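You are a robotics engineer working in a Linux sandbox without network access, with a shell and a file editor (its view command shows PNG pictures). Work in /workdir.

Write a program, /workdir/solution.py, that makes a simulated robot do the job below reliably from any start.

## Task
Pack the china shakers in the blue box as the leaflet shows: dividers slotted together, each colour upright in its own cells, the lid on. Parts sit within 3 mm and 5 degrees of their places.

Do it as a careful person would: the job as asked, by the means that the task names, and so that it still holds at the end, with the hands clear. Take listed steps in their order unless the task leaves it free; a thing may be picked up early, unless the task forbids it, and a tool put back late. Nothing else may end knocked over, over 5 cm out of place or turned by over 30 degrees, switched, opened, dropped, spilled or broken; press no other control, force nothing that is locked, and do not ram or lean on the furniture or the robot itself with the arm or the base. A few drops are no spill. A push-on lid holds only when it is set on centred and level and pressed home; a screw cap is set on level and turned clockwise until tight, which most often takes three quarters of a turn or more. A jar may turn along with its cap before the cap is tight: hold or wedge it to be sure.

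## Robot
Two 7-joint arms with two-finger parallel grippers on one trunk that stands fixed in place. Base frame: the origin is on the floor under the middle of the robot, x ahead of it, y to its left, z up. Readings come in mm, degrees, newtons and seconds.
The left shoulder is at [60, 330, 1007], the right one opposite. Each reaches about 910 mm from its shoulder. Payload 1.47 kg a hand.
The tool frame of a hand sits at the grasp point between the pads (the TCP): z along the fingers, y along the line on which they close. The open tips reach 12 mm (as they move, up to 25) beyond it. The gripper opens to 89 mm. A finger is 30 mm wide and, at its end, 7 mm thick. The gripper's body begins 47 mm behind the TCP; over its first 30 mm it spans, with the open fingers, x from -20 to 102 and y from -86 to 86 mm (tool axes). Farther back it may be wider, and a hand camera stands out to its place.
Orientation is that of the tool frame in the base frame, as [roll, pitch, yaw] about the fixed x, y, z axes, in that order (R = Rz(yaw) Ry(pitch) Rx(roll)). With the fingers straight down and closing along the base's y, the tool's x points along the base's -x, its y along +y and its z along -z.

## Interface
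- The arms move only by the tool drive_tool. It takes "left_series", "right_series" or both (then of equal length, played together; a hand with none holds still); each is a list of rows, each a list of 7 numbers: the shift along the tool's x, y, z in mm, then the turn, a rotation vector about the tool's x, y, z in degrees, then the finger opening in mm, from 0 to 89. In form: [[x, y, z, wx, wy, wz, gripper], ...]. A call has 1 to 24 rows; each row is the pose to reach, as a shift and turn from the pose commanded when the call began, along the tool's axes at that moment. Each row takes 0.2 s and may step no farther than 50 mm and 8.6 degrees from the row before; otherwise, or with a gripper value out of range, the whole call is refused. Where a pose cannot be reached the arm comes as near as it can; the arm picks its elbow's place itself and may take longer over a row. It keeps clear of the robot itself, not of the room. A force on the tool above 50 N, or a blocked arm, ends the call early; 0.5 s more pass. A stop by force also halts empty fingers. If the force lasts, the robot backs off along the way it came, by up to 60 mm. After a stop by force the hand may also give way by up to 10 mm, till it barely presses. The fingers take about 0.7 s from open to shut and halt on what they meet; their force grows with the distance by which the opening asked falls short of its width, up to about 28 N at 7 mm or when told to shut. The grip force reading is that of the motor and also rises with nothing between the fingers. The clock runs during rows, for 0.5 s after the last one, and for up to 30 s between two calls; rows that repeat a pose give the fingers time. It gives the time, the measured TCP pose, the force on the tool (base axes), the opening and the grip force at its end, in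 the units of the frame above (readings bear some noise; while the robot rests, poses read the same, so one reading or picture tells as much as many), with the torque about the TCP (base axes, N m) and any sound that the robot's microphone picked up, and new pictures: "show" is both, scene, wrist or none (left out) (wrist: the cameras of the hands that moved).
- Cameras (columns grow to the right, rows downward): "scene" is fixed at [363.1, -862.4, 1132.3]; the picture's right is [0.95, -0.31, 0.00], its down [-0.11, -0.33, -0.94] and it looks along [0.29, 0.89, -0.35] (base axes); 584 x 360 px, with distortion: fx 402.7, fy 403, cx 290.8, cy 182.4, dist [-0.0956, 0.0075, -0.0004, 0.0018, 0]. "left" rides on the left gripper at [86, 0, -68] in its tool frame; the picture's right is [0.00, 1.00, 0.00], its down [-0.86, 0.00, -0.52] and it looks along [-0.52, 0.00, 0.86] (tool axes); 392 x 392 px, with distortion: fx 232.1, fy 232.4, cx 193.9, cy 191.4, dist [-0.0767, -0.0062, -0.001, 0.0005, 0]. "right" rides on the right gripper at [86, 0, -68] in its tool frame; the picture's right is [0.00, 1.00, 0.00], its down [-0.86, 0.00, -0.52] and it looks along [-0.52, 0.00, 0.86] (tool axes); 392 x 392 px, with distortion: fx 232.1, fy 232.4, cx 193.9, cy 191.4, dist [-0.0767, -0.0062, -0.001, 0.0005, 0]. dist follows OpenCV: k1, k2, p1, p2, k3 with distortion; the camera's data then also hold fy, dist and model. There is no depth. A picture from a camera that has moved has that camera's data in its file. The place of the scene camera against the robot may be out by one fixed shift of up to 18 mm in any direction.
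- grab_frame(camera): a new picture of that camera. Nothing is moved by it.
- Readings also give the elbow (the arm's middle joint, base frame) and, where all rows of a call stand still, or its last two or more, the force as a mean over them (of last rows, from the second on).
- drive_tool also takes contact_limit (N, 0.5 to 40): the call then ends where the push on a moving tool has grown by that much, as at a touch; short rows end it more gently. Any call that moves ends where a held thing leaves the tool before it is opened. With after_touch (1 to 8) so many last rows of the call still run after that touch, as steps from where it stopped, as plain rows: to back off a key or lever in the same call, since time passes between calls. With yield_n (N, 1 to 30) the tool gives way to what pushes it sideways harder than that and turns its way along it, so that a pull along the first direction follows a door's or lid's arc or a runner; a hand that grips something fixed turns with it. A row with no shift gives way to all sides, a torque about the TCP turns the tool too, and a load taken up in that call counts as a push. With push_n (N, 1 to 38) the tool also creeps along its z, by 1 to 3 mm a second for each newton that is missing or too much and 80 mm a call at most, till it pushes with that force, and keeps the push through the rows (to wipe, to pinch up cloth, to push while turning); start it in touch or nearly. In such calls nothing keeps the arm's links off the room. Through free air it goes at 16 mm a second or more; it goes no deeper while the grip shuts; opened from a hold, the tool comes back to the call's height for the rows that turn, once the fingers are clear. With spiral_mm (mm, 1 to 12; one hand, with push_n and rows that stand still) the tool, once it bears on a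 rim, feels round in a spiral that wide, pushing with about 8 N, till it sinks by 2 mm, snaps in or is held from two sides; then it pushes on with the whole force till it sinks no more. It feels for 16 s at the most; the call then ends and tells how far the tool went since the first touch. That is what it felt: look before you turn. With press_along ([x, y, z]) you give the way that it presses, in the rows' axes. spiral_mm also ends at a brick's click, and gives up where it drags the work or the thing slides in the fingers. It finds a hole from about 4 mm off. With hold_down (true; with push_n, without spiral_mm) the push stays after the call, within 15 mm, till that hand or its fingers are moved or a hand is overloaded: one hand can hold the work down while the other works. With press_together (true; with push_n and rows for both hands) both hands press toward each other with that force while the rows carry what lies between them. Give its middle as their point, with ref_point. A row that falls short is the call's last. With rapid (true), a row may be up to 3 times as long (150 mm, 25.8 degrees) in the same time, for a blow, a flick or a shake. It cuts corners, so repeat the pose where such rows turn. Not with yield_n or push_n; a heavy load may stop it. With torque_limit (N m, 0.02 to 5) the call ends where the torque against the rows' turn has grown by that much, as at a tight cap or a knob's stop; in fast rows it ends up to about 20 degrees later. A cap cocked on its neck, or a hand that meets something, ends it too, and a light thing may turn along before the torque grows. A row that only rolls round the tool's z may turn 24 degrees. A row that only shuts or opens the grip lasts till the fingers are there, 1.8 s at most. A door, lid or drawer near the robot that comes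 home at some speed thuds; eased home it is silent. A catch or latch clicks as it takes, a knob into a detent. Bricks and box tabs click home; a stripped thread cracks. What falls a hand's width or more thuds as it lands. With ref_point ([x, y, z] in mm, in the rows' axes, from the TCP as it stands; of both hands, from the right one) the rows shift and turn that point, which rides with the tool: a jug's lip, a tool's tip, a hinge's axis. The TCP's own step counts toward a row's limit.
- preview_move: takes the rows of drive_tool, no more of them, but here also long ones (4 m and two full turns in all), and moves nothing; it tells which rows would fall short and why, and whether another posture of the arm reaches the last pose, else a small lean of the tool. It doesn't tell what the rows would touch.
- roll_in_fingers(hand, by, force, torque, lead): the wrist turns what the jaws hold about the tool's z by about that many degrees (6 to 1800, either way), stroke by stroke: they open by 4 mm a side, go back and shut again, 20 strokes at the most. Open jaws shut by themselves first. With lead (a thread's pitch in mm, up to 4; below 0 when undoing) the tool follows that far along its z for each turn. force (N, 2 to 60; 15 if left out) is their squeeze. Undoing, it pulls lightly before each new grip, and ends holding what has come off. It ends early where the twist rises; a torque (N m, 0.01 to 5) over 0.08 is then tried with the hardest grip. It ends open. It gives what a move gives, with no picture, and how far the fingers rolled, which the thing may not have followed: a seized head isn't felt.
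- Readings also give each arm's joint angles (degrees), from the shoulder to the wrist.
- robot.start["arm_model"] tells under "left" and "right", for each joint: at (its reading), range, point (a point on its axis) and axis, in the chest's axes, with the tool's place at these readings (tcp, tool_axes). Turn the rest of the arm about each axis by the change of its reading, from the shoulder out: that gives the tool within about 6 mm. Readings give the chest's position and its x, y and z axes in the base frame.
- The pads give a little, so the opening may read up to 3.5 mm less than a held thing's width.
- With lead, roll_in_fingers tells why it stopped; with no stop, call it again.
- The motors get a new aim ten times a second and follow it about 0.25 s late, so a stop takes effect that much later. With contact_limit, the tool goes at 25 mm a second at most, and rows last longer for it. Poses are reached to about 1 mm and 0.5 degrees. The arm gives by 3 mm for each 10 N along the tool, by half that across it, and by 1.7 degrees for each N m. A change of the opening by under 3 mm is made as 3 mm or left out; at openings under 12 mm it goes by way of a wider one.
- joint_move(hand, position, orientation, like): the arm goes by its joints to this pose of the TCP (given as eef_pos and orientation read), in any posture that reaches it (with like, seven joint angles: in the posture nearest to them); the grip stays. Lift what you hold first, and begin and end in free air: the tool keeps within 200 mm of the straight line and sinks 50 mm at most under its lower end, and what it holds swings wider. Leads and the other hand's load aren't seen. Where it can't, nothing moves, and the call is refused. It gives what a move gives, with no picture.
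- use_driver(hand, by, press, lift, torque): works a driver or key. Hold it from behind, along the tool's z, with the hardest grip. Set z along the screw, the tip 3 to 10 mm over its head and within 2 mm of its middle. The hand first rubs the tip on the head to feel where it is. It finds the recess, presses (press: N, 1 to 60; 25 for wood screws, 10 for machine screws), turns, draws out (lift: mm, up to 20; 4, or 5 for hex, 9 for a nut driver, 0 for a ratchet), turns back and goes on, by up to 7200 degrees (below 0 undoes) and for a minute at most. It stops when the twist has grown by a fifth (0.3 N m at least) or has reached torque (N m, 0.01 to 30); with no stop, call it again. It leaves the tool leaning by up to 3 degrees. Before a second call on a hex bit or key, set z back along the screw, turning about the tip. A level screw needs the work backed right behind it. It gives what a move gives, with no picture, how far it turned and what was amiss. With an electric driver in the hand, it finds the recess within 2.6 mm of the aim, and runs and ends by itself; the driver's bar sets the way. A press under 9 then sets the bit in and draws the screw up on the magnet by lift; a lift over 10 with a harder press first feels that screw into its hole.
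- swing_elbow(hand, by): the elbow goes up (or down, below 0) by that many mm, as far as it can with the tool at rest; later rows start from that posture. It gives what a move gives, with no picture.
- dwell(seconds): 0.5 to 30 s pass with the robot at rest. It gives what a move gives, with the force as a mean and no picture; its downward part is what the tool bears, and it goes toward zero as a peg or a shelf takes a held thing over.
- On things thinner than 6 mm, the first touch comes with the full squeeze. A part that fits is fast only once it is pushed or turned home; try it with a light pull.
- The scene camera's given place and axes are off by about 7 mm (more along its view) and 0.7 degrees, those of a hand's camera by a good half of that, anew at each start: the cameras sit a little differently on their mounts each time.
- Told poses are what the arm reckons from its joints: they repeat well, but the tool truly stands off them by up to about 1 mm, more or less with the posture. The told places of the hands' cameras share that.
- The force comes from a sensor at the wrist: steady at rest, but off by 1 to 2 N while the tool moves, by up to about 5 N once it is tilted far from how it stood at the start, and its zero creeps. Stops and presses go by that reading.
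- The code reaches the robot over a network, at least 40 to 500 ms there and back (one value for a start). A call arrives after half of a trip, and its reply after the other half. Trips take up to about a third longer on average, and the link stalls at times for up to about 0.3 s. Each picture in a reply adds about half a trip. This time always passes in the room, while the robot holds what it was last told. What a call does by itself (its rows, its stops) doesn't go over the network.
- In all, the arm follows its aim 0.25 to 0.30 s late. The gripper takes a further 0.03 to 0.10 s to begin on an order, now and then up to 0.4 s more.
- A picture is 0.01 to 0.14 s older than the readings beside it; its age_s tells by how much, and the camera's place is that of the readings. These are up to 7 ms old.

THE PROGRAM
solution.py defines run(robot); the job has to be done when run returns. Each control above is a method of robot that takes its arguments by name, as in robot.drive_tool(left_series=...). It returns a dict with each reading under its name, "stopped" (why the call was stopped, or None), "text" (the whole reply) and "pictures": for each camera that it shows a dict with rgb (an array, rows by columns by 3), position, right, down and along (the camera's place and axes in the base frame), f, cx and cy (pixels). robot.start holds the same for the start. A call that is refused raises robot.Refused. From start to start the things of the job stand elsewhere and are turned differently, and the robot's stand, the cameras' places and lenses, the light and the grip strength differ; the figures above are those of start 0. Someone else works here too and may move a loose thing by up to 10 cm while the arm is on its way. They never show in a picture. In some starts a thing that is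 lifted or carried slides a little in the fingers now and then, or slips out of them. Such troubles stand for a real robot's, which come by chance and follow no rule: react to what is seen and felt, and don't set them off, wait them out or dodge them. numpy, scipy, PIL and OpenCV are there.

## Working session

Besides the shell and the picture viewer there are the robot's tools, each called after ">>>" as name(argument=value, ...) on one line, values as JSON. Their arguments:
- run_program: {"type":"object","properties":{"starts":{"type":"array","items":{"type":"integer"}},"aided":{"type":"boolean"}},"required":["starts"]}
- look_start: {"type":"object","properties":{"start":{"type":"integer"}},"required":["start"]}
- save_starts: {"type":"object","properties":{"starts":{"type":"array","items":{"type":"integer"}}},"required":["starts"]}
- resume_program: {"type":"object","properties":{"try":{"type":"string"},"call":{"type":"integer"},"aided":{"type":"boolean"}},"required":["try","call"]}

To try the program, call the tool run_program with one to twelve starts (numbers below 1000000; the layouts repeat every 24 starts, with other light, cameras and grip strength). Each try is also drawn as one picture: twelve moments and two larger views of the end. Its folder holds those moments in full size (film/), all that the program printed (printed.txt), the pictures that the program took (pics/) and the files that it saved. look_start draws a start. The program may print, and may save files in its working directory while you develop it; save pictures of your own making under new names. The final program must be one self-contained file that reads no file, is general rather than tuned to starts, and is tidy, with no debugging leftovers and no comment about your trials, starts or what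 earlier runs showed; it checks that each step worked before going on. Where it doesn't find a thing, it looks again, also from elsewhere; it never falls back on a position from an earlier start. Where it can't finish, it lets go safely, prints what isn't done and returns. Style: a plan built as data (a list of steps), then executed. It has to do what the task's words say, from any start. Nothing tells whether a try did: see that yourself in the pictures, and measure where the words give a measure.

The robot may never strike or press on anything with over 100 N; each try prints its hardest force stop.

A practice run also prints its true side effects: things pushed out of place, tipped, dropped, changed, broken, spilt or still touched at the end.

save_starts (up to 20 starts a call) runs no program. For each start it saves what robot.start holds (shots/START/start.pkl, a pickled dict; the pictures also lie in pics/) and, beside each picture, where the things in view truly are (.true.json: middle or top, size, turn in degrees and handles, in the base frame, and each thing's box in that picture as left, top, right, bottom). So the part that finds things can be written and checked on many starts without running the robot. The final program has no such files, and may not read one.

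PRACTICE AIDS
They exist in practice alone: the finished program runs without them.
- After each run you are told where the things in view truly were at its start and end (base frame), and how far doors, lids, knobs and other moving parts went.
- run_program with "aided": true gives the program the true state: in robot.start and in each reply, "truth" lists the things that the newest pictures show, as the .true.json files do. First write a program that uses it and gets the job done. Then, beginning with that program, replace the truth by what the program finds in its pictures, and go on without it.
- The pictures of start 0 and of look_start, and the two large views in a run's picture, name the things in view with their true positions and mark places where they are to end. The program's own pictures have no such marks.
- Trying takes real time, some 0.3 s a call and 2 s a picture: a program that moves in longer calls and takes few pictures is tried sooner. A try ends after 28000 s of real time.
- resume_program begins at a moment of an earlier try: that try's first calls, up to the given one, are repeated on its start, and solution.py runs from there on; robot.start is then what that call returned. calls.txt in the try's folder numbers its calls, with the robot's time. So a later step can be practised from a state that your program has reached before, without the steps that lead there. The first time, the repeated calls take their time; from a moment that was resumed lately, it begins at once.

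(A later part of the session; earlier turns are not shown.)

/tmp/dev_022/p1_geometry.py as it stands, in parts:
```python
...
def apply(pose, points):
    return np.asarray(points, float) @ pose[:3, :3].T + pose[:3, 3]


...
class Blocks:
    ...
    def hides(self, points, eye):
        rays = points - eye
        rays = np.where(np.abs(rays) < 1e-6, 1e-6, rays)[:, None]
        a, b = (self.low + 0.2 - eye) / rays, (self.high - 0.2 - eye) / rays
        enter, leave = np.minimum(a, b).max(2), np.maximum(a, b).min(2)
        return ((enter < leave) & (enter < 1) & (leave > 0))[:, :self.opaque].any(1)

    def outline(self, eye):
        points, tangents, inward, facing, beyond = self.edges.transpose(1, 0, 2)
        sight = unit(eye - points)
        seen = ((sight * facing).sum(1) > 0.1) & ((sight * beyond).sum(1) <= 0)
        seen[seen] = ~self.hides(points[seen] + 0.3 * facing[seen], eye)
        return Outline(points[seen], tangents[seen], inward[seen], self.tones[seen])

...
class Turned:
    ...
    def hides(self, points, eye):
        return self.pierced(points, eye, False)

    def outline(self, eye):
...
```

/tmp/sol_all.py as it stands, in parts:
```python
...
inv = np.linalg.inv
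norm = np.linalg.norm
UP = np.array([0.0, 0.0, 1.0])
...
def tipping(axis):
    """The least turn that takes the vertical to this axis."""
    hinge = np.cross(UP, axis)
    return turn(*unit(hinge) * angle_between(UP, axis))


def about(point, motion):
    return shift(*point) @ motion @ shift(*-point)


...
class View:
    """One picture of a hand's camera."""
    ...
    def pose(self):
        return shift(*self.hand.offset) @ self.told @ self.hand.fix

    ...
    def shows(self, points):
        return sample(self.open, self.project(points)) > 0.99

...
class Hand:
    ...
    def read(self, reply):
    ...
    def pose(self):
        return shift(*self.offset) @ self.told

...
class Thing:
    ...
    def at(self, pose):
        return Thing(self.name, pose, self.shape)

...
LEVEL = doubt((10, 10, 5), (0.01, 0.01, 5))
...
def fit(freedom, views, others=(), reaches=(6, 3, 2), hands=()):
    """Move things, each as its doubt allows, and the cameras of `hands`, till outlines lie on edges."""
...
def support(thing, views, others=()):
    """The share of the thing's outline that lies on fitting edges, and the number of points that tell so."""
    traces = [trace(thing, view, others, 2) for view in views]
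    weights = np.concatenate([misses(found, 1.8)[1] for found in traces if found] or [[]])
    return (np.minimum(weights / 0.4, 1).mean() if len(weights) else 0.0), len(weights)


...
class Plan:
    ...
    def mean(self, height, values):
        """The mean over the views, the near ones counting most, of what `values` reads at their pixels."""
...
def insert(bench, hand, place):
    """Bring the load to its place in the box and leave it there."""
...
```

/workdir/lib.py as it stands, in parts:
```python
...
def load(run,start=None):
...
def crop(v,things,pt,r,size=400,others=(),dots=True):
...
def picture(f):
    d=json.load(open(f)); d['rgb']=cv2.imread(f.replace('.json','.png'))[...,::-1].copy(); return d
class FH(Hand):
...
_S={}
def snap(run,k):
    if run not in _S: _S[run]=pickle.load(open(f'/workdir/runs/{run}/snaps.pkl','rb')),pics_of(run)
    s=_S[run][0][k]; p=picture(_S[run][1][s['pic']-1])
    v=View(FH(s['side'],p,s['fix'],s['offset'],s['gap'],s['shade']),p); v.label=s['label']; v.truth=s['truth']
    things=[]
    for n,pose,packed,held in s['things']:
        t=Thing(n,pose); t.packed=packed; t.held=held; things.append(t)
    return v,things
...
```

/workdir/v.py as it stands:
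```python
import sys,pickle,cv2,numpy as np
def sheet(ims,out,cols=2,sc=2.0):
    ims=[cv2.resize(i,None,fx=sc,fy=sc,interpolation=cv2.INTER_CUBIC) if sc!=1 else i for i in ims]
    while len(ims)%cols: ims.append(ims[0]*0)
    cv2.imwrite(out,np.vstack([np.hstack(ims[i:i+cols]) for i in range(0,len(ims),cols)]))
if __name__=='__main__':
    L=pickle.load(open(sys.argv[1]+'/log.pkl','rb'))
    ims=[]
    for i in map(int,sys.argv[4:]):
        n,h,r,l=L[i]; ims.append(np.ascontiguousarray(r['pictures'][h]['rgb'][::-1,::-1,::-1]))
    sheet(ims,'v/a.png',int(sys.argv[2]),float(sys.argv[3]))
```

View /workdir/v/a.png

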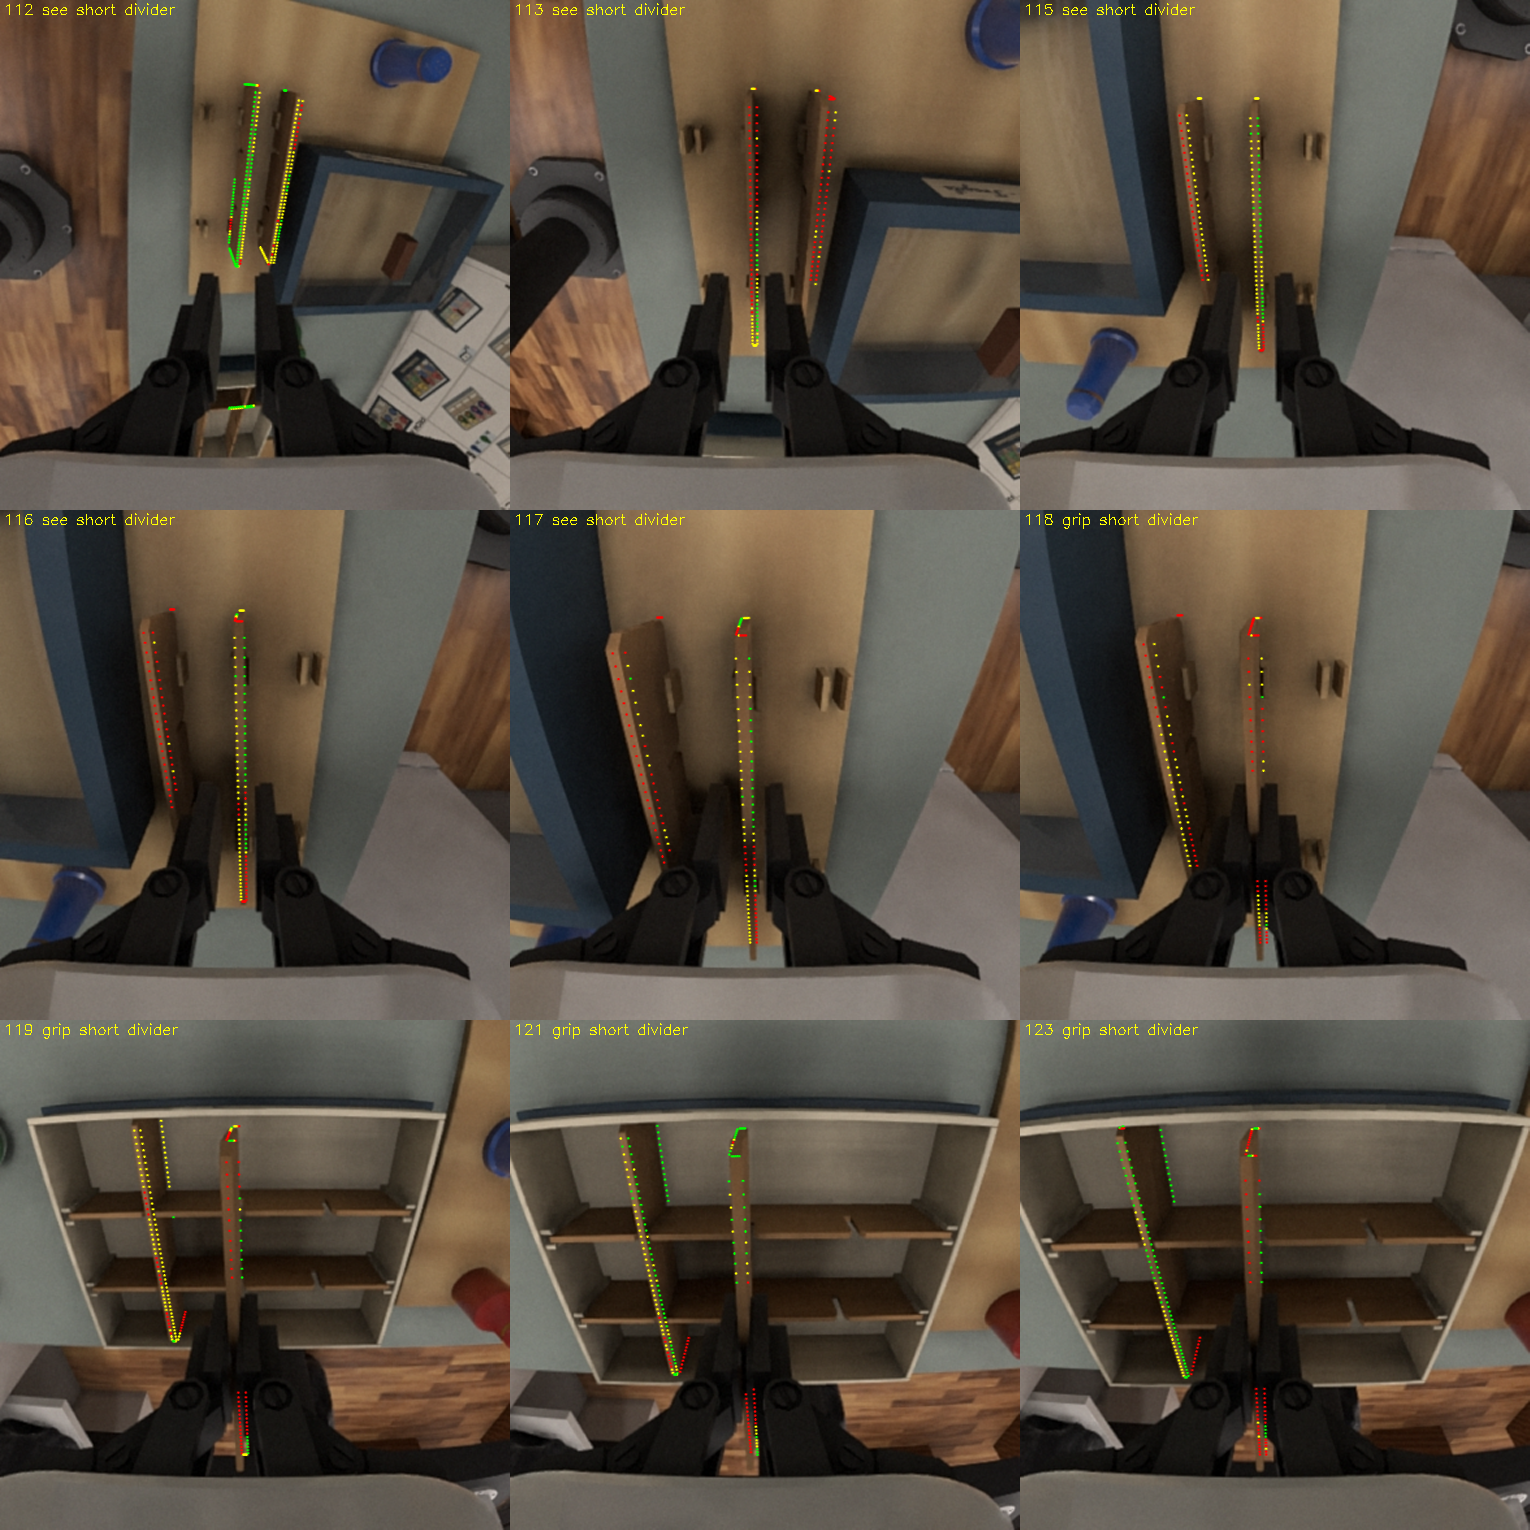

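```bash
cd /workdir; grep -n "" runs/025_start84/calls.txt | sed -n '1,3p' | cut -c1-200; awk '{print}' runs/025_start84/calls.txt | tail -75 | cut -c1-170 | head -50; grep -n "ease\|pressed" runs/025_start72/dbg.txt | grep -v "F changed" | cut -c1-200 | head -20; grep -n -i "force\|stop" runs/025_start72/calls.txt | grep -v "changed by" | head -5 | cut -c1-250
```

```text
1:1 4.4 s joint_move
2:2 6.2 s drive_tool
3:3 10.3 s joint_move
504 1274.6 s drive_tool
505 1274.9 s grab_frame
506 1280.8 s drive_tool
507 1281.2 s grab_frame
508 1287.4 s drive_tool
509 1291.1 s drive_tool
510 1292.6 s drive_tool
511 1293.0 s grab_frame
512 1298.9 s drive_tool
513 1301.0 s drive_tool
514 1301.4 s grab_frame
515 1333.7 s drive_tool
516 1337.6 s drive_tool
517 1338.0 s grab_frame
518 1342.1 s drive_tool
519 1342.5 s grab_frame
520 1346.6 s drive_tool
521 1347.0 s grab_frame
522 1349.5 s drive_tool
523 1351.2 s drive_tool
524 1351.6 s grab_frame
525 1354.1 s drive_tool
526 1354.5 s grab_frame
527 1357.5 s drive_tool
528 1357.9 s grab_frame
529 1359.4 s drive_tool
530 1361.5 s drive_tool
531 1361.9 s grab_frame
532 1365.4 s drive_tool
533 1369.7 s drive_tool
534 1370.1 s grab_frame
535 1373.5 s drive_tool
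536 1373.8 s grab_frame
537 1376.2 s drive_tool
538 1376.5 s grab_frame
539 1378.7 s drive_tool
540 1379.1 s grab_frame
541 1384.1 s drive_tool
542 1386.7 s drive_tool
543 1388.8 s drive_tool
544 1389.2 s grab_frame
545 1392.7 s drive_tool
546 1393.1 s grab_frame
547 1396.3 s drive_tool
548 1396.7 s grab_frame
549 1402.3 s drive_tool
550 1402.6 s grab_frame
551 1404.5 s drive_tool
552 1405.8 s drive_tool
553 1410.3 s drive_tool
70:pressed -0.67 [0. 0.1 1.3] [-0.13, 0.14, 0.0]
91:pressed 0.11 [0.1 0.4 1.] [-0.22, 0.13, -0.04]
112:pressed -2.98 [0.1 -0.2 1.] [0.02, 0.01, 0.0]
133:pressed 0.48 [-0.4 0. 1.6] [0.01, -0.05, 0.0]
157:pressed -2.19 [0. 0.4 1.4] [-0.03, 0.01, 0.02]
199:ease None [-0.3 -1.4 -0.7] 0.2 F [0.5 0.6 0.1] gap 41.6
428:ease row 16 (left hand): F passed its limit a [1.7 -0.8 38.7] 0.9 F [1. -1.2 0.9] gap 14.0
429:pressed -0.28 [1. -1.2 0.9] [0.04, 0.24, 0.06]
```

```bash
cd /workdir; sed -n 410,440p runs/025_start72/dbg.txt | cut -c1-200; grep -h "pressed" runs/02[2-5]_start*/dbg.txt -B1 | grep -B1 "^pressed" | grep "gap 1[0-9]" | cut -c1-150; ls runs/025_start72; cat runs/025_start72/printed.txt
```

```text
#221 see black [604.1 -39.5 775.] 0 0.92 358 
check black 0.61 
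#222 see lid [783.7 456.7 781.1] 5 0.96 817 
clasp left lid [783.7 456.7 781.1] 5 lean [10.4 2.8] spin 6 cost 17.5 1413.1
#223 see lid [784.4 456.7 781.1] 5 0.96 264 
#224 see lid [784.5 456.7 781.1] 6 0.94 250 
#225 see lid [784.5 456.9 781.2] 6 0.66 199 
shut 14.0 12 [0.6 -0. -0.7] [0. -0. 0.2] F [0.8 -0.7 0.3]
#226 grip lid [0.2 0.1 -0.3] [-0.2 -0.2 0.] 0.88 
inland [782.3 456.6] [782.3 456.6]
insert lid (0, 0) lean [16. -0.8] spin 23 slack 102
#227 grip lid [0.3 0. -0.4] [-0.1 -0.3 -0.1] 0.95 
#228 measure_box [0.5 -0.1 0.6 0.] 0.8 265 true[-0.7 -1.8 -0.4] t0 y-0.3
#229 grip lid [0.3 0.1 -0.4] [-0.1 -0.3 -0.1] 0.95 
#230 measure_box [0.1 0.1 -0.1 0.] 0.8 265 true[-0.8 -2. -0.3] t0 y-0.4
miss [0.2 0.1 0.1] [-0. 0.2 -0.3] 
ease row 8 (left hand): F changed by as much [0.4 0.5 11.] 0.4 F [1.3 -0.3 0.8] gap 14.0
touched 1.02
ease row 16 (left hand): F passed its limit a [1.7 -0.8 38.7] 0.9 F [1. -1.2 0.9] gap 14.0
pressed -0.28 [1. -1.2 0.9] [0.04, 0.24, 0.06]
#231 see lid [658.6 30.7 799.9] 0 0.97 765 
PLACED lid [1.3 0.8 0.5] [0.1 -0.1 -0.2] 0.2  1481.1
j3 [10.8 22.6 26.6 33.5 38.4]
cpu 207
ease row 19 (left hand): F changed by as much [3.5 -1.9 36.9] 0.7 F [-1.1 1.8 2.7] gap 14.1
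ease row 17 (left hand): F changed by as much [2.9 -1.3 36.7] 0.7 F [-2.1 1.1 3.4] gap 14.1
ease row 16 (left hand): F passed its limit a [2.1 -0.5 38.5] 0.3 F [-1.7 0. 2.3] gap 14.0
ease row 16 (left hand): F passed its limit a [1.7 -0.8 38.7] 0.9 F [1. -1.2 0.9] gap 14.0
ease row 18 (left hand): F changed by as much [0.7 -0.4 37.9] 0.7 F [-0.9 -0.2 2.1] gap 14.1
ease row 20 (left hand): F changed by as much [2. -0.7 37.2] 0.6 F [0.1 -1. -0.3] gap 14.1
ease row 16 (left hand): F changed by as much [1.5 -1.6 38.5] 0.3 F [-3.4 0.8 4.7] gap 14.1
ease row 18 (left hand): F changed by as much [1.1 -0.4 37.7] 0.4 F [-0.8 0.5 1.6] gap 13.9
ease row 15 (left hand): F changed by as much [1.1 -0.2 37.5] 0.8 F [0.9 0.4 0.5] gap 14.0
calls.txt
dbg.txt
film
film.png
pics
printed.txt
snaps.pkl
solution.py
The box is packed and closed.
```

```bash
cd /workdir; cp solution.py /tmp/sol_025.py; cat > solution.py <<'EOF'
import numpy as np
def run(robot):
    def show(tag, r):
        print(tag, r['stopped'] and r['stopped'][:70], np.round(r['left_eef_pos'], 1), np.round(r['left_orientation'], 1), r['left_ft_force'], r['left_wrist_torque'], r['left_finger_gap'])
    def truth():
        r = robot.grab_frame(camera='left')
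        for t in r['truth']:
            if 'short div' in t['name'] or 'blue shaker box' in t['name']: print('   ', t['name'], t['centre'], t.get('tilt'), t['yaw'])
    show('start', {**robot.start, 'stopped': None})
    truth()
    r = robot.dwell(seconds=1); show('dwell', r)
    for k in range(2):
        r = robot.drive_tool(left_series=[[0, 0, 1.5 * (i + 1), 0, 0, 0, 0] for i in range(22)], contact_limit=15); show('press', r)
        truth()
EOF
```

```text
(no output)
```

>>> resume_program(try="025_start84", call=542, aided=true)

```text
start 84: the program ran to its end; ended at 1397 s after 6 calls; force stops 0; side effects: sh short1 is still touched; picture: runs/026_start84/film.png
truly, at the start (base frame, mm): blue shaker box middle [632.0, 154.0, 763.0], turned -77.0 degrees; long divider middle [765.0, -170.0, 768.0], turned -90.0 degrees; long divider middle [798.0, -170.0, 768.0], turned -90.0 degrees; short divider middle [554.0, 439.0, 768.0], turned -85.0 degrees; short divider middle [584.0, 442.0, 768.0], turned -85.0 degrees; short divider middle [614.0, 444.0, 768.0], turned -85.0 degrees; red china shaker middle [862.0, -148.0, 771.0], turned 94.0 degrees; red china shaker middle [569.0, -98.0, 779.0], turned -15.0 degrees; yellow china shaker middle [707.0, -227.0, 779.0], turned 4.0 degrees; yellow china shaker middle [644.0, -137.0, 779.0], turned -90.0 degrees; blue china shaker middle [530.0, -209.0, 775.0], turned -28.0 degrees; blue china shaker middle [642.0, 8.0, 755.0], turned -167.0 degrees; green china shaker middle [557.0, 38.0, 756.0], turned -169.0 degrees; green china shaker middle [869.0, -243.0, 771.0], turned 14.0 degrees; white china shaker middle [769.0, 21.0, 757.0], turned -158.0 degrees; white china shaker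 middle [644.0, -203.0, 779.0], turned -90.0 degrees
truly, at the end (base frame, mm): blue shaker box middle [618.0, 91.0, 763.0], turned -89.0 degrees; long divider middle [642.0, 92.0, 764.0], turned -89.0 degrees; long divider middle [592.0, 92.0, 764.0], turned -89.0 degrees; short divider middle [617.0, 141.0, 764.0], turned -179.0 degrees; short divider middle [617.0, 92.0, 764.0], turned 1.0 degrees; short divider middle [614.0, 444.0, 768.0], turned -85.0 degrees; red china shaker middle [862.0, -148.0, 771.0], turned 94.0 degrees; red china shaker middle [568.0, -98.0, 779.0], turned -15.0 degrees; yellow china shaker middle [707.0, -227.0, 779.0], turned 4.0 degrees; yellow china shaker middle [643.0, -137.0, 779.0], turned -90.0 degrees; blue china shaker middle [678.0, -81.0, 779.0], turned -12.0 degrees; blue china shaker middle [696.0, 558.0, 779.0], turned 42.0 degrees; green china shaker middle [869.0, -243.0, 771.0], turned 14.0 degrees; white china shaker middle [572.0, -162.0, 779.0], turned 19.0 degrees; white china shaker middle [642.0, -203.0, 779.0], turned -90.0 degrees; black china shaker middle [707.0, -137.0, 779.0], turned -90.0 degrees
start None [618.2  92.8 795.4] [179.9   2.8   1. ] [-0.1, 0.9, -0.7] [-0.05, -0.11, 0.03] 2.7
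    blue shaker box [618.0, 92.0, 763.0] 0 -89.0
    short divider [617.0, 141.0, 764.0] 2 -179.0
    short divider [618.0, 92.0, 779.0] 4 1.0
    short divider [614.0, 444.0, 768.0] 0 -85.0
dwell None [618.4  92.9 796.4] [179.7   3.2   0.9] [-0.6, 1.2, 0.4] [-0.05, -0.19, 0.0] 2.7
press stopped in row 18 (left hand): the force on the tool changed by as muc [617.5  92.3 780.4] [179.7   3.4   1. ] [-0.7, 0.8, 1.2] [-0.05, -0.08, 0.03] 2.7
    blue shaker box [617.0, 91.0, 763.0] 0 -89.0
    short divider [616.0, 141.0, 764.0] 1 -179.0
    short divider [617.0, 92.0, 764.0] 0 1.0
    short divider [614.0, 444.0, 768.0] 0 -85.0
press stopped in row 8 (left hand): the force on the tool changed by as much [617.9  92.1 780.3] [179.7   3.5   1. ] [-0.7, 0.8, 1.0] [-0.07, -0.05, 0.02] 2.7
    blue shaker box [618.0, 91.0, 763.0] 0 -89.0
    short divider [617.0, 141.0, 764.0] 1 -179.0
    short divider [617.0, 92.0, 764.0] 0 1.0
    short divider [614.0, 444.0, 768.0] 0 -85.0
```

```bash
cd /workdir; cp /tmp/sol_025.py solution.py; cat /tmp/i2.py; echo ------; cat /tmp/g2.py; echo -----; cat /tmp/A; echo; cat /tmp/B; echo; grep -n "def tipping" -A8 dev/p1_geometry.py; grep -n "def snap" -A28 lib.py; head -30 dev/p1_geometry.py
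```

```text
import os,sys,re; sys.path.insert(0,'/workdir')
import lib
from lib import *
key=sys.argv[1]; R=[]
def views_back(run,k,n):
    v,th=snap(run,k); s=lib._S[run][0][k]; P=lib._S[run][1]; out=[]
    for j in range(s['pic']-n,s['pic']):
        p=picture(P[j]); out.append(View(FH(s['side'],p,s['fix'],s['offset'],s['gap'],s['shade']),p))
    return out,th
for run in sys.argv[2:]:
    L=open(f'/workdir/runs/{run}/dbg.txt').read().split('\n')
    S=pickle.load(open(f'/workdir/runs/{run}/snaps.pkl','rb'))
    for a,b in zip(L,L[1:]):
        if a.startswith('#') and re.match('PLACED .*'+key,b):
            k=int(a.split()[0][1:]); j=k-1
            while S[j]['pic']==S[k]['pic']: j-=1
            n=S[k]['pic']-S[j]['pic']; views,th=views_back(run,k,n)
            name=S[k]['label'][4:]; mid=np.array([float(x) for x in re.search(r'\[(.*?)\]',a).group(1).split()])
            t=min([t for t in th if t.name==name],key=lambda t:norm(t.middle-mid))
            m=[np.array([float(x) for x in g.split()]) for g in re.findall(r'\[(.*?)\]',b)]
            seat=t.pose@inv(shift(*m[0])@turn(*m[1])); t.pose=seat
            exec(os.environ["DO"]); miss=inv(seat)@t.pose
            e=(t.middle-t.at(seat).middle)/(3.5,3.5,3); f=max(norm(e),norm(turn_of(miss))/3); R.append(f)
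            if f>.6: print(run,k,name,n,miss[:3,3].round(1),turn_of(miss).round(1),round(f,2),round(support(t,views,th)[0],2),re.search(r'TRUE.*\] t\d+',b).group(0) if 'TRUE' in b else '',flush=True)
print(len(R),np.percentile(R,[50,90,100]))
------
import sys,re; sys.path.insert(0,'/workdir')
import lib
from lib import *
key=sys.argv[1]; runs=sys.argv[2:]
class H: pass
E=[]
for run in runs:
    S=pickle.load(open(f'/workdir/runs/{run}/snaps.pkl','rb')); L={int(l.split()[0][1:]):l for l in open(f'/workdir/runs/{run}/dbg.txt') if l.startswith('#')}
    txt=open(f'/workdir/runs/{run}/dbg.txt').read().split('\n'); knock={}; kn=False
    for l in txt:
        if l.startswith('shut'): kn=False; n=0
        if l.startswith('insert'): n+=1; kn=n>1
        if l.startswith('#'): knock[int(l.split()[0][1:])]=kn
    for k,s in enumerate(S):
        if not re.match('grip .*('+key+')',s['label']): continue
        try: v,th=snap(run,k)
        except Exception as e: print('skip',run,k); break
        t=[t for t in th if t.held][0]; old=t.at(t.pose)
        m=re.findall(r'\[(.*?)\]',L[k]); a=np.array([float(x) for x in m[0].split()]); b=[float(x) for x in m[1].split()]
        ch=shift(*a)@about(PINCH*UP,turn(*b))
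        h=H(); h.pose=v.tool; h.gap=v.gap; h.look=lambda:v; h.load=t
        if S[k-1]['label'].startswith('see'): first=grip=inv(ch)@inv(v.tool)@t.pose
        h.first_grip=first; h.grip=grip; t.pose=v.tool@grip
        check_grip(h,knock[k]); grip=h.grip; c2=grip@inv(first); p=apply(c2,PINCH*UP)-PINCH*UP
        c=[x for x in v.truth or [] if x['name'].startswith(t.name) and 'box' not in x['name']]
        if not c: continue
        x=min(c,key=lambda x:norm(np.array(x['centre'])-t.middle))
        if norm(np.array(x['centre'])-t.middle)>30: continue
        e=[(abs(u.tilt-x['tilt']),x['centre'][2]-u.middle[2],norm((np.array(x['centre'])-u.middle)[:2])) for u in (old,t)]
        E.append(e)
        if max(e[0][0],e[1][0])>2.2 or abs(e[1][1])>3: print(run,k,t.name,'true',x['tilt'],'old',np.round(e[0],1),'new',np.round(e[1],1),'change',p.round(1),turn_of(c2)[1].round(1),flush=True)
E=np.abs(np.array(E)); print(len(E),'old',np.percentile(E[:,0],[50,90,99],axis=0).T.round(1).tolist(),'new',np.percentile(E[:,1],[50,90,99],axis=0).T.round(1).tolist())
-----
022_start63 022_start56 022_start57 020_start24 020_start26 020_start27 020_start35

020_start60 020_start62 020_start68 019_start25 019_start33 018_start62 018_start65 018_start66 018_start70 018_start71

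73:def tipping(axis):
74-    """The least turn that takes the vertical to this axis."""
75-    hinge = np.cross(UP, axis)
76-    return turn(*unit(hinge) * angle_between(UP, axis))
77-
78-
79-def about(point, motion):
80-    return shift(*point) @ motion @ shift(*-point)
81-
149:def snap(run,k):
150-    if run not in _S: _S[run]=pickle.load(open(f'/workdir/runs/{run}/snaps.pkl','rb')),pics_of(run)
151-    s=_S[run][0][k]; p=picture(_S[run][1][s['pic']-1])
152-    v=View(FH(s['side'],p,s['fix'],s['offset'],s['gap'],s['shade']),p); v.label=s['label']; v.truth=s['truth']
153-    things=[]
154-    for n,pose,packed,held in s['things']:
155-        t=Thing(n,pose); t.packed=packed; t.held=held; things.append(t)
156-    return v,things
157-def show(run,ks,sc=1.3,cols=3,out='v/a.png',names=None):
158-    ims=[]
159-    for k in ks:
160-        v,th=snap(run,k); a=draw(v,[t for t in th if t.name not in('board','leaflet') and (names is None or t.name in names)],sc,th); cv2.putText(a,f'{k} {v.label}'[:30],(3,14),0,.5,(0,255,255)); ims.append(a)
161-    sheet(ims,out,cols,1)
162-def replay(run,n,fixes=None):
163-    """A bench with the first n pictures of a run (fingers shut), without moving."""
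164-    k=int(run.split('start')[1])%24
165-    st=pickle.load(open(f'/workdir/shots/{k}/start.pkl','rb'))
166-    st=dict(st); st['pictures']={s:picture(f'/workdir/runs/{run}/pics/000_{s}.json') for s in ('left','right','scene')}
167-    b=Bench(Fake(st))
168-    for f in pics_of(run)[:n]:
169-        h=b.hands['right' in f.split('/')[-1]]; h.gap=0.0
170-        b.views.append(View(h,picture(f))); b.table.add(b.views[-1])
171-    for h,x in zip(b.hands,fixes or ()):
172-        h.offset=np.array(x[:3],float); h.fix=shift(*x[3:6])@turn(*x[6:])
173-    return b
174-
175-def bench_at(run,k,n=20):
176-    b=replay(run,n); s=pickle.load(open(f'/workdir/runs/{run}/snaps.pkl','rb'))[k]
177-    for name,pose,packed,held in s['things']:
"""Packs the china shakers in their box.

The hands' cameras find the parts by fitting their shapes to edges in the pictures.  PLAN, at the end of this file,
lists the leaflet's steps; for each, a part is fetched, lined up over its place by sight, let down by touch, and
measured where it stands.
"""
import functools
import itertools
from collections import Counter, namedtuple

import cv2
import numpy as np
from scipy import ndimage
from scipy.linalg import block_diag
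from scipy.spatial import ConvexHull
from scipy.spatial.transform import Rotation

inv = np.linalg.inv
norm = np.linalg.norm
UP = np.array([0.0, 0.0, 1.0])


class Trouble(Exception):
    """A step did not go as planned."""


# --------------------------------------------------------------------------
# Poses: 4 x 4 matrices in mm, angles in degrees
# --------------------------------------------------------------------------
```

```bash
cd /workdir; export OMP_NUM_THREADS=1 OPENBLAS_NUM_THREADS=1; cat > /tmp/i3.py <<'EOF'
import os,sys,re; sys.path.insert(0,'/workdir')
import lib
from lib import *
R=[]
def views_back(run,k,n):
    v,th=snap(run,k); s=lib._S[run][0][k]; P=lib._S[run][1]; out=[]
    for j in range(s['pic']-n,s['pic']):
        p=picture(P[j]); out.append(View(FH(s['side'],p,s['fix'],s['offset'],s['gap'],s['shade']),p))
    return out,th,v
for run in sys.argv[1:]:
    L=open(f'/workdir/runs/{run}/dbg.txt').read().split('\n')
    S=pickle.load(open(f'/workdir/runs/{run}/snaps.pkl','rb'))
    for a,b in zip(L,L[1:]):
        if a.startswith('#') and re.match('#\d+ see .* divider',a) and re.match('clasp .*divider',b):
            k=int(a.split()[0][1:]); n=min(3,S[k]['pic']-S[k-1]['pic'])
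            try: views,th,v=views_back(run,k,n)
            except Exception as e: print('skip',run); break
            name=S[k]['label'][4:]; mid=np.array([float(x) for x in re.search(r'\[(.*?)\]',a).group(1).split()])
            t=min([t for t in th if t.name==name],key=lambda t:norm(t.middle-mid)); old=t.at(t.pose); so=support(t,views,th)[0]
            z=t.pose[:3,:3].T@UP; pitch,roll=np.degrees(z[0]),np.degrees(z[1])
            t.pose=about(t.middle,inv(tipping(t.pose[:3,2])))@t.pose
            exec(os.environ['DO']); sn=support(t,views,th)[0]
            c=[x for x in v.truth or [] if x['name']==name]
            e=[np.zeros(3)]*2
            if c:
                x=min(c,key=lambda x:norm(np.array(x['centre'])-t.middle)); e=[u.pose[:3,:3].T@(np.array(x['centre'])-u.middle) for u in (old,t)]
                R.append(np.r_[pitch,roll,so,sn,e[0],e[1],x['tilt']])
            if max(abs(pitch),abs(roll))>1 or sn<so-.05: print(run,k,name,n,'pitch,roll',round(pitch,1),round(roll,1),'supp',round(so,2),round(sn,2),e[0].round(1),e[1].round(1),c and x['tilt'],flush=True)
R=np.array(R); print(len(R)); print('mean',R.mean(0)); print('sd',R.std(0)); print('max',np.abs(R).max(0))
EOF
(DO="fit({t:LEVEL},views,th,(3,2))" python3 /tmp/i3.py 025_start84 025_start93 025_start75 025_start78 025_start86 025_start92 $(cat /tmp/A) > /tmp/o1 2>&1 &
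DO="fit({t:LEVEL},views,th,(3,2))" python3 /tmp/i3.py $(cat /tmp/B) > /tmp/o2 2>&1; wait); cat /tmp/o1 /tmp/o2
```

```text
/tmp/i3.py:14: SyntaxWarning: invalid escape sequence '\d'
  if a.startswith('#') and re.match('#\d+ see .* divider',a) and re.match('clasp .*divider',b):
025_start84 101 short divider 3 pitch,roll -1.2 0.4 supp 0.78 0.75 [-0.9  1.2  0.8] [-0.5  1.3  1.1] 0
025_start84 112 short divider 3 pitch,roll -1.6 0.6 supp 0.77 0.75 [-0.3  0.7  0.4] [0.  0.8 0.9] 0
025_start84 114 short divider 3 pitch,roll -1.6 0.2 supp 0.75 0.71 [-0.3  0.7  1.1] [-0.3  0.6  1.9] 0
022_start63 105 long divider 0 pitch,roll 12.8 0.3 supp 0.0 0.0 [-0.1 -1.6 -0.9] [ 0.1 -1.6 -0.9] 13
69
mean [ 0.29  0.16  0.75  0.75 -0.37  0.35  0.34 -0.37  0.39  0.34  0.19]
sd [1.57 0.23 0.19 0.19 0.89 1.08 0.66 0.88 1.07 0.69 1.55]
max [12.81  0.59  0.92  0.91  1.94  2.28  1.75  1.89  2.28  1.89 13.  ]
/tmp/i3.py:14: SyntaxWarning: invalid escape sequence '\d'
  if a.startswith('#') and re.match('#\d+ see .* divider',a) and re.match('clasp .*divider',b):
55
mean [ 0.15  0.21  0.82  0.82 -0.35 -0.28  0.15 -0.35 -0.23  0.09  0.  ]
sd [0.3  0.26 0.05 0.04 0.89 1.14 0.55 0.91 1.14 0.57 0.  ]
max [0.9  0.99 0.91 0.91 2.12 2.16 1.33 2.16 2.3  1.31 0.  ]
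```

```bash
cd /workdir; export OMP_NUM_THREADS=1; grep -n "calib\|WOUND\|unwound\|stock" runs/025_start84/dbg.txt | cut -c1-220; cat > /tmp/t1.py <<'EOF'
import os,sys,re; sys.path.insert(0,'/workdir')
import lib
from lib import *
run='025_start84'; ims=[]
for k in (112,):
    v,th=snap(run,k); s=lib._S[run][0][k]; P=lib._S[run][1]
    views=[View(FH(s['side'],picture(P[j]),s['fix'],s['offset'],s['gap'],s['shade']),picture(P[j])) for j in range(s['pic']-3,s['pic'])]
    t=min([t for t in th if t.name=='short divider'],key=lambda t:norm(t.middle-[584,442,768]))
    for u in views: ims.append(crop(u,[t],t.middle,85,520,th))
    t.pose=about(t.middle,inv(tipping(t.pose[:3,2])))@t.pose; fit({t:LEVEL},views,th,(3,2))
    for u in views: ims.append(crop(u,[t],t.middle,85,520,th))
sheet(ims,'v/a.png',3,1)
EOF
python3 /tmp/t1.py
```

```text
1:calib [10. 8.9 9.8 9.9 8.9 9.8] [1. -0.4 0.5 2.8 3.5 -2.2 -0.6 0.9 0.4] [-0.9 0.4 1. -1.2 1.3 2.5 0.1 0.3 0.1]
2:stock 22 20 {} 116.2
17:WOUND left False [-111.9, -16.0, 142.4, 118.4, 15.1, 37.7, 81.2] [527.6 40.1 886.9]
18:unwound [4.2, 14.2, 29.2, 118.9, -12.5, 37.1, 100.6]
54:stock 22 14 {} 490.0
227:stock 22 13 {} 1298.9
```

View /workdir/v/a.png

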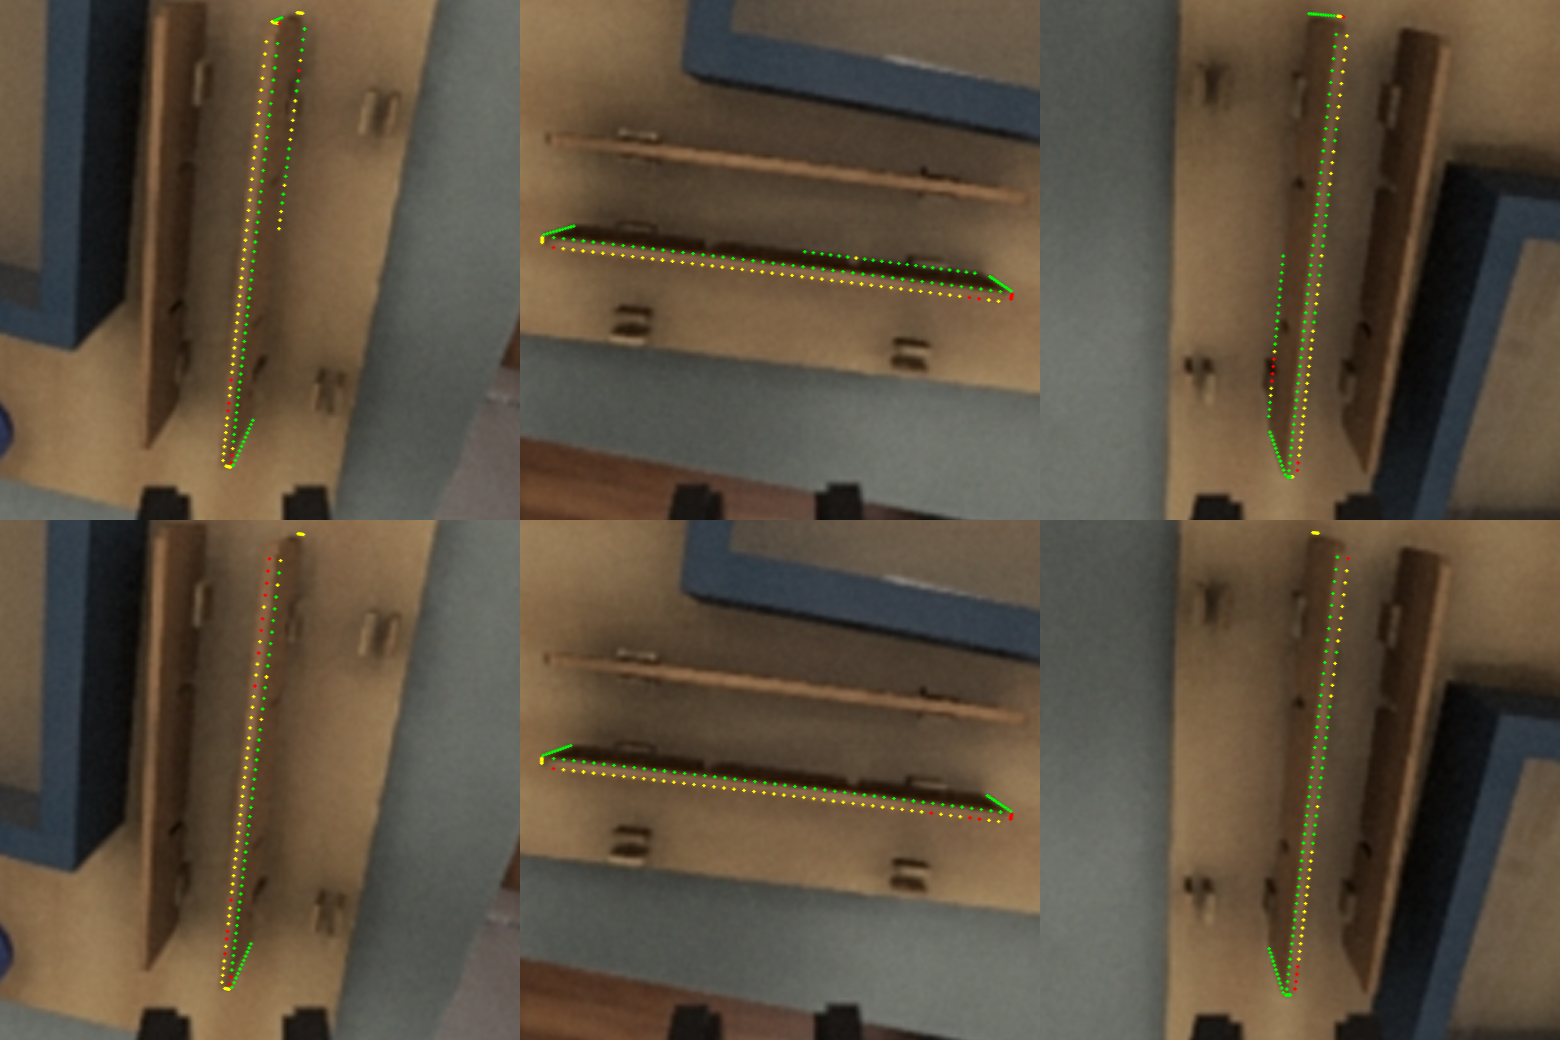

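```bash
cd /workdir; export OMP_NUM_THREADS=1; cat > /tmp/t1.py <<'EOF'
import os,sys,re; sys.path.insert(0,'/workdir')
import lib
from lib import *
run='025_start84'; ims=[]
for k in (112,):
    v,th=snap(run,k); s=lib._S[run][0][k]; P=lib._S[run][1]
    views=[View(FH(s['side'],picture(P[j]),s['fix'],s['offset'],s['gap'],s['shade']),picture(P[j])) for j in range(s['pic']-3,s['pic'])]
    t=min([t for t in th if t.name=='short divider'],key=lambda t:norm(t.middle-[584,442,768]))
    t.pose=about(t.middle,inv(tipping(t.pose[:3,2])))@t.pose; fit({t:LEVEL},views,th,(3,2))
    print(t.middle)
    for u in views:
        o=t.shape.outline(apply(inv(t.pose),u.eye)); p=apply(t.pose,o.points)
        print(len(p),u.shows(p).sum(),[(x.name,x.middle,round(x.tilt,1),x.hides(p,u.eye).sum()) for x in th if x is not t and x.hides(p,u.eye).any()])
EOF
python3 /tmp/t1.py; grep -n "class Blocks" -A62 dev/p1_geometry.py
```

```text
[583.81 442.06 767.12]
159 159 [('board', array([675.02, 449.41, 743.91]), np.float64(0.0), np.int64(46))]
170 170 [('board', array([675.02, 449.41, 743.91]), np.float64(0.0), np.int64(46))]
159 159 [('board', array([675.02, 449.41, 743.91]), np.float64(0.0), np.int64(46))]
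103:class Blocks:
104-    """A shape made of blocks, some of which may be clear.  Each edge is (from, to, way into its face,
105-    normal of that face, normal of the next face if only seen as a silhouette, tone)."""
106-
107-    def __init__(self, blocks, edges=(), spacing=5.0, clear=()):
108-        self.low, self.high = (np.array(side, float) for side in zip(*blocks, *clear))
109-        self.opaque = len(blocks)
110-        self.middle = (self.low.min(0) + self.high.max(0)) / 2
111-        self.radius = norm(self.high.max(0) - self.middle)
112-        rows, self.tones = [], []
113-        for start, end, inward, facing, beyond, tone in edges:
114-            count = max(5, int(norm(end - start) / spacing))
115-            for part in (np.arange(count) + 0.5) / count:
116-                rows.append([start + part * (end - start), unit(end - start), inward, facing, beyond])
117-                self.tones.append(tone)
118-        self.edges, self.tones = np.array(rows, float).reshape(-1, 5, 3), np.array(self.tones)
119-
120-    def distance(self, points):
121-        beyond = np.maximum(self.low - points[:, None], points[:, None] - self.high)
122-        return (norm(np.maximum(beyond, 0), axis=2) + np.minimum(beyond.max(2), 0)).min(1)
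123-
124-    def hides(self, points, eye):
125-        rays = points - eye
126-        rays = np.where(np.abs(rays) < 1e-6, 1e-6, rays)[:, None]
127-        a, b = (self.low + 0.2 - eye) / rays, (self.high - 0.2 - eye) / rays
128-        enter, leave = np.minimum(a, b).max(2), np.maximum(a, b).min(2)
129-        return ((enter < leave) & (enter < 1) & (leave > 0))[:, :self.opaque].any(1)
130-
131-    def outline(self, eye):
132-        points, tangents, inward, facing, beyond = self.edges.transpose(1, 0, 2)
133-        sight = unit(eye - points)
134-        seen = ((sight * facing).sum(1) > 0.1) & ((sight * beyond).sum(1) <= 0)
135-        seen[seen] = ~self.hides(points[seen] + 0.3 * facing[seen], eye)
136-        return Outline(points[seen], tangents[seen], inward[seen], self.tones[seen])
137-
138-    @functools.lru_cache(None)
139-    def skin(self, spacing):
140-        return np.vstack([hull_points(corners(low, high), spacing) for low, high in zip(self.low, self.high)])
141-
142-
143-def face_edges(low, high, axis, side, tone, silhouette=True, hole=False):
144-    """The four edges of one face of a block, or of a hole in a face."""
145-    axes, ends = np.eye(3), np.array([low, high], float)
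146-    edges = []
147-    for across, end in itertools.product([k for k in range(3) if k != axis], (0, 1)):
148-        start, stop = ends.copy()
149-        start[axis] = stop[axis] = ends[side, axis]
150-        start[across] = stop[across] = ends[end, across]
151-        outward = axes[across] * (2 * end - 1)
152-        edges.append((start, stop, outward if hole else -outward, axes[axis] * (2 * side - 1),
153-                      outward * silhouette, tone))
154-    return edges
155-
156-
157-def block_edges(low, high, tone):
158-    return [edge for axis in range(3) for side in (0, 1) for edge in face_edges(low, high, axis, side, tone)]
159-
160-
161-def hull_points(eight, spacing):
162-    """Points all over the faces of a six-sided body."""
163-    body = eight.reshape(2, 2, 2, 3)
164-    counts = [2 + int(norm(np.diff(body, axis=k), axis=-1).max() / spacing) for k in range(3)]
165-    grid = np.stack(np.meshgrid(*[np.linspace(0, 1, n) for n in counts], indexing='ij'), -1).reshape(-1, 3)
```

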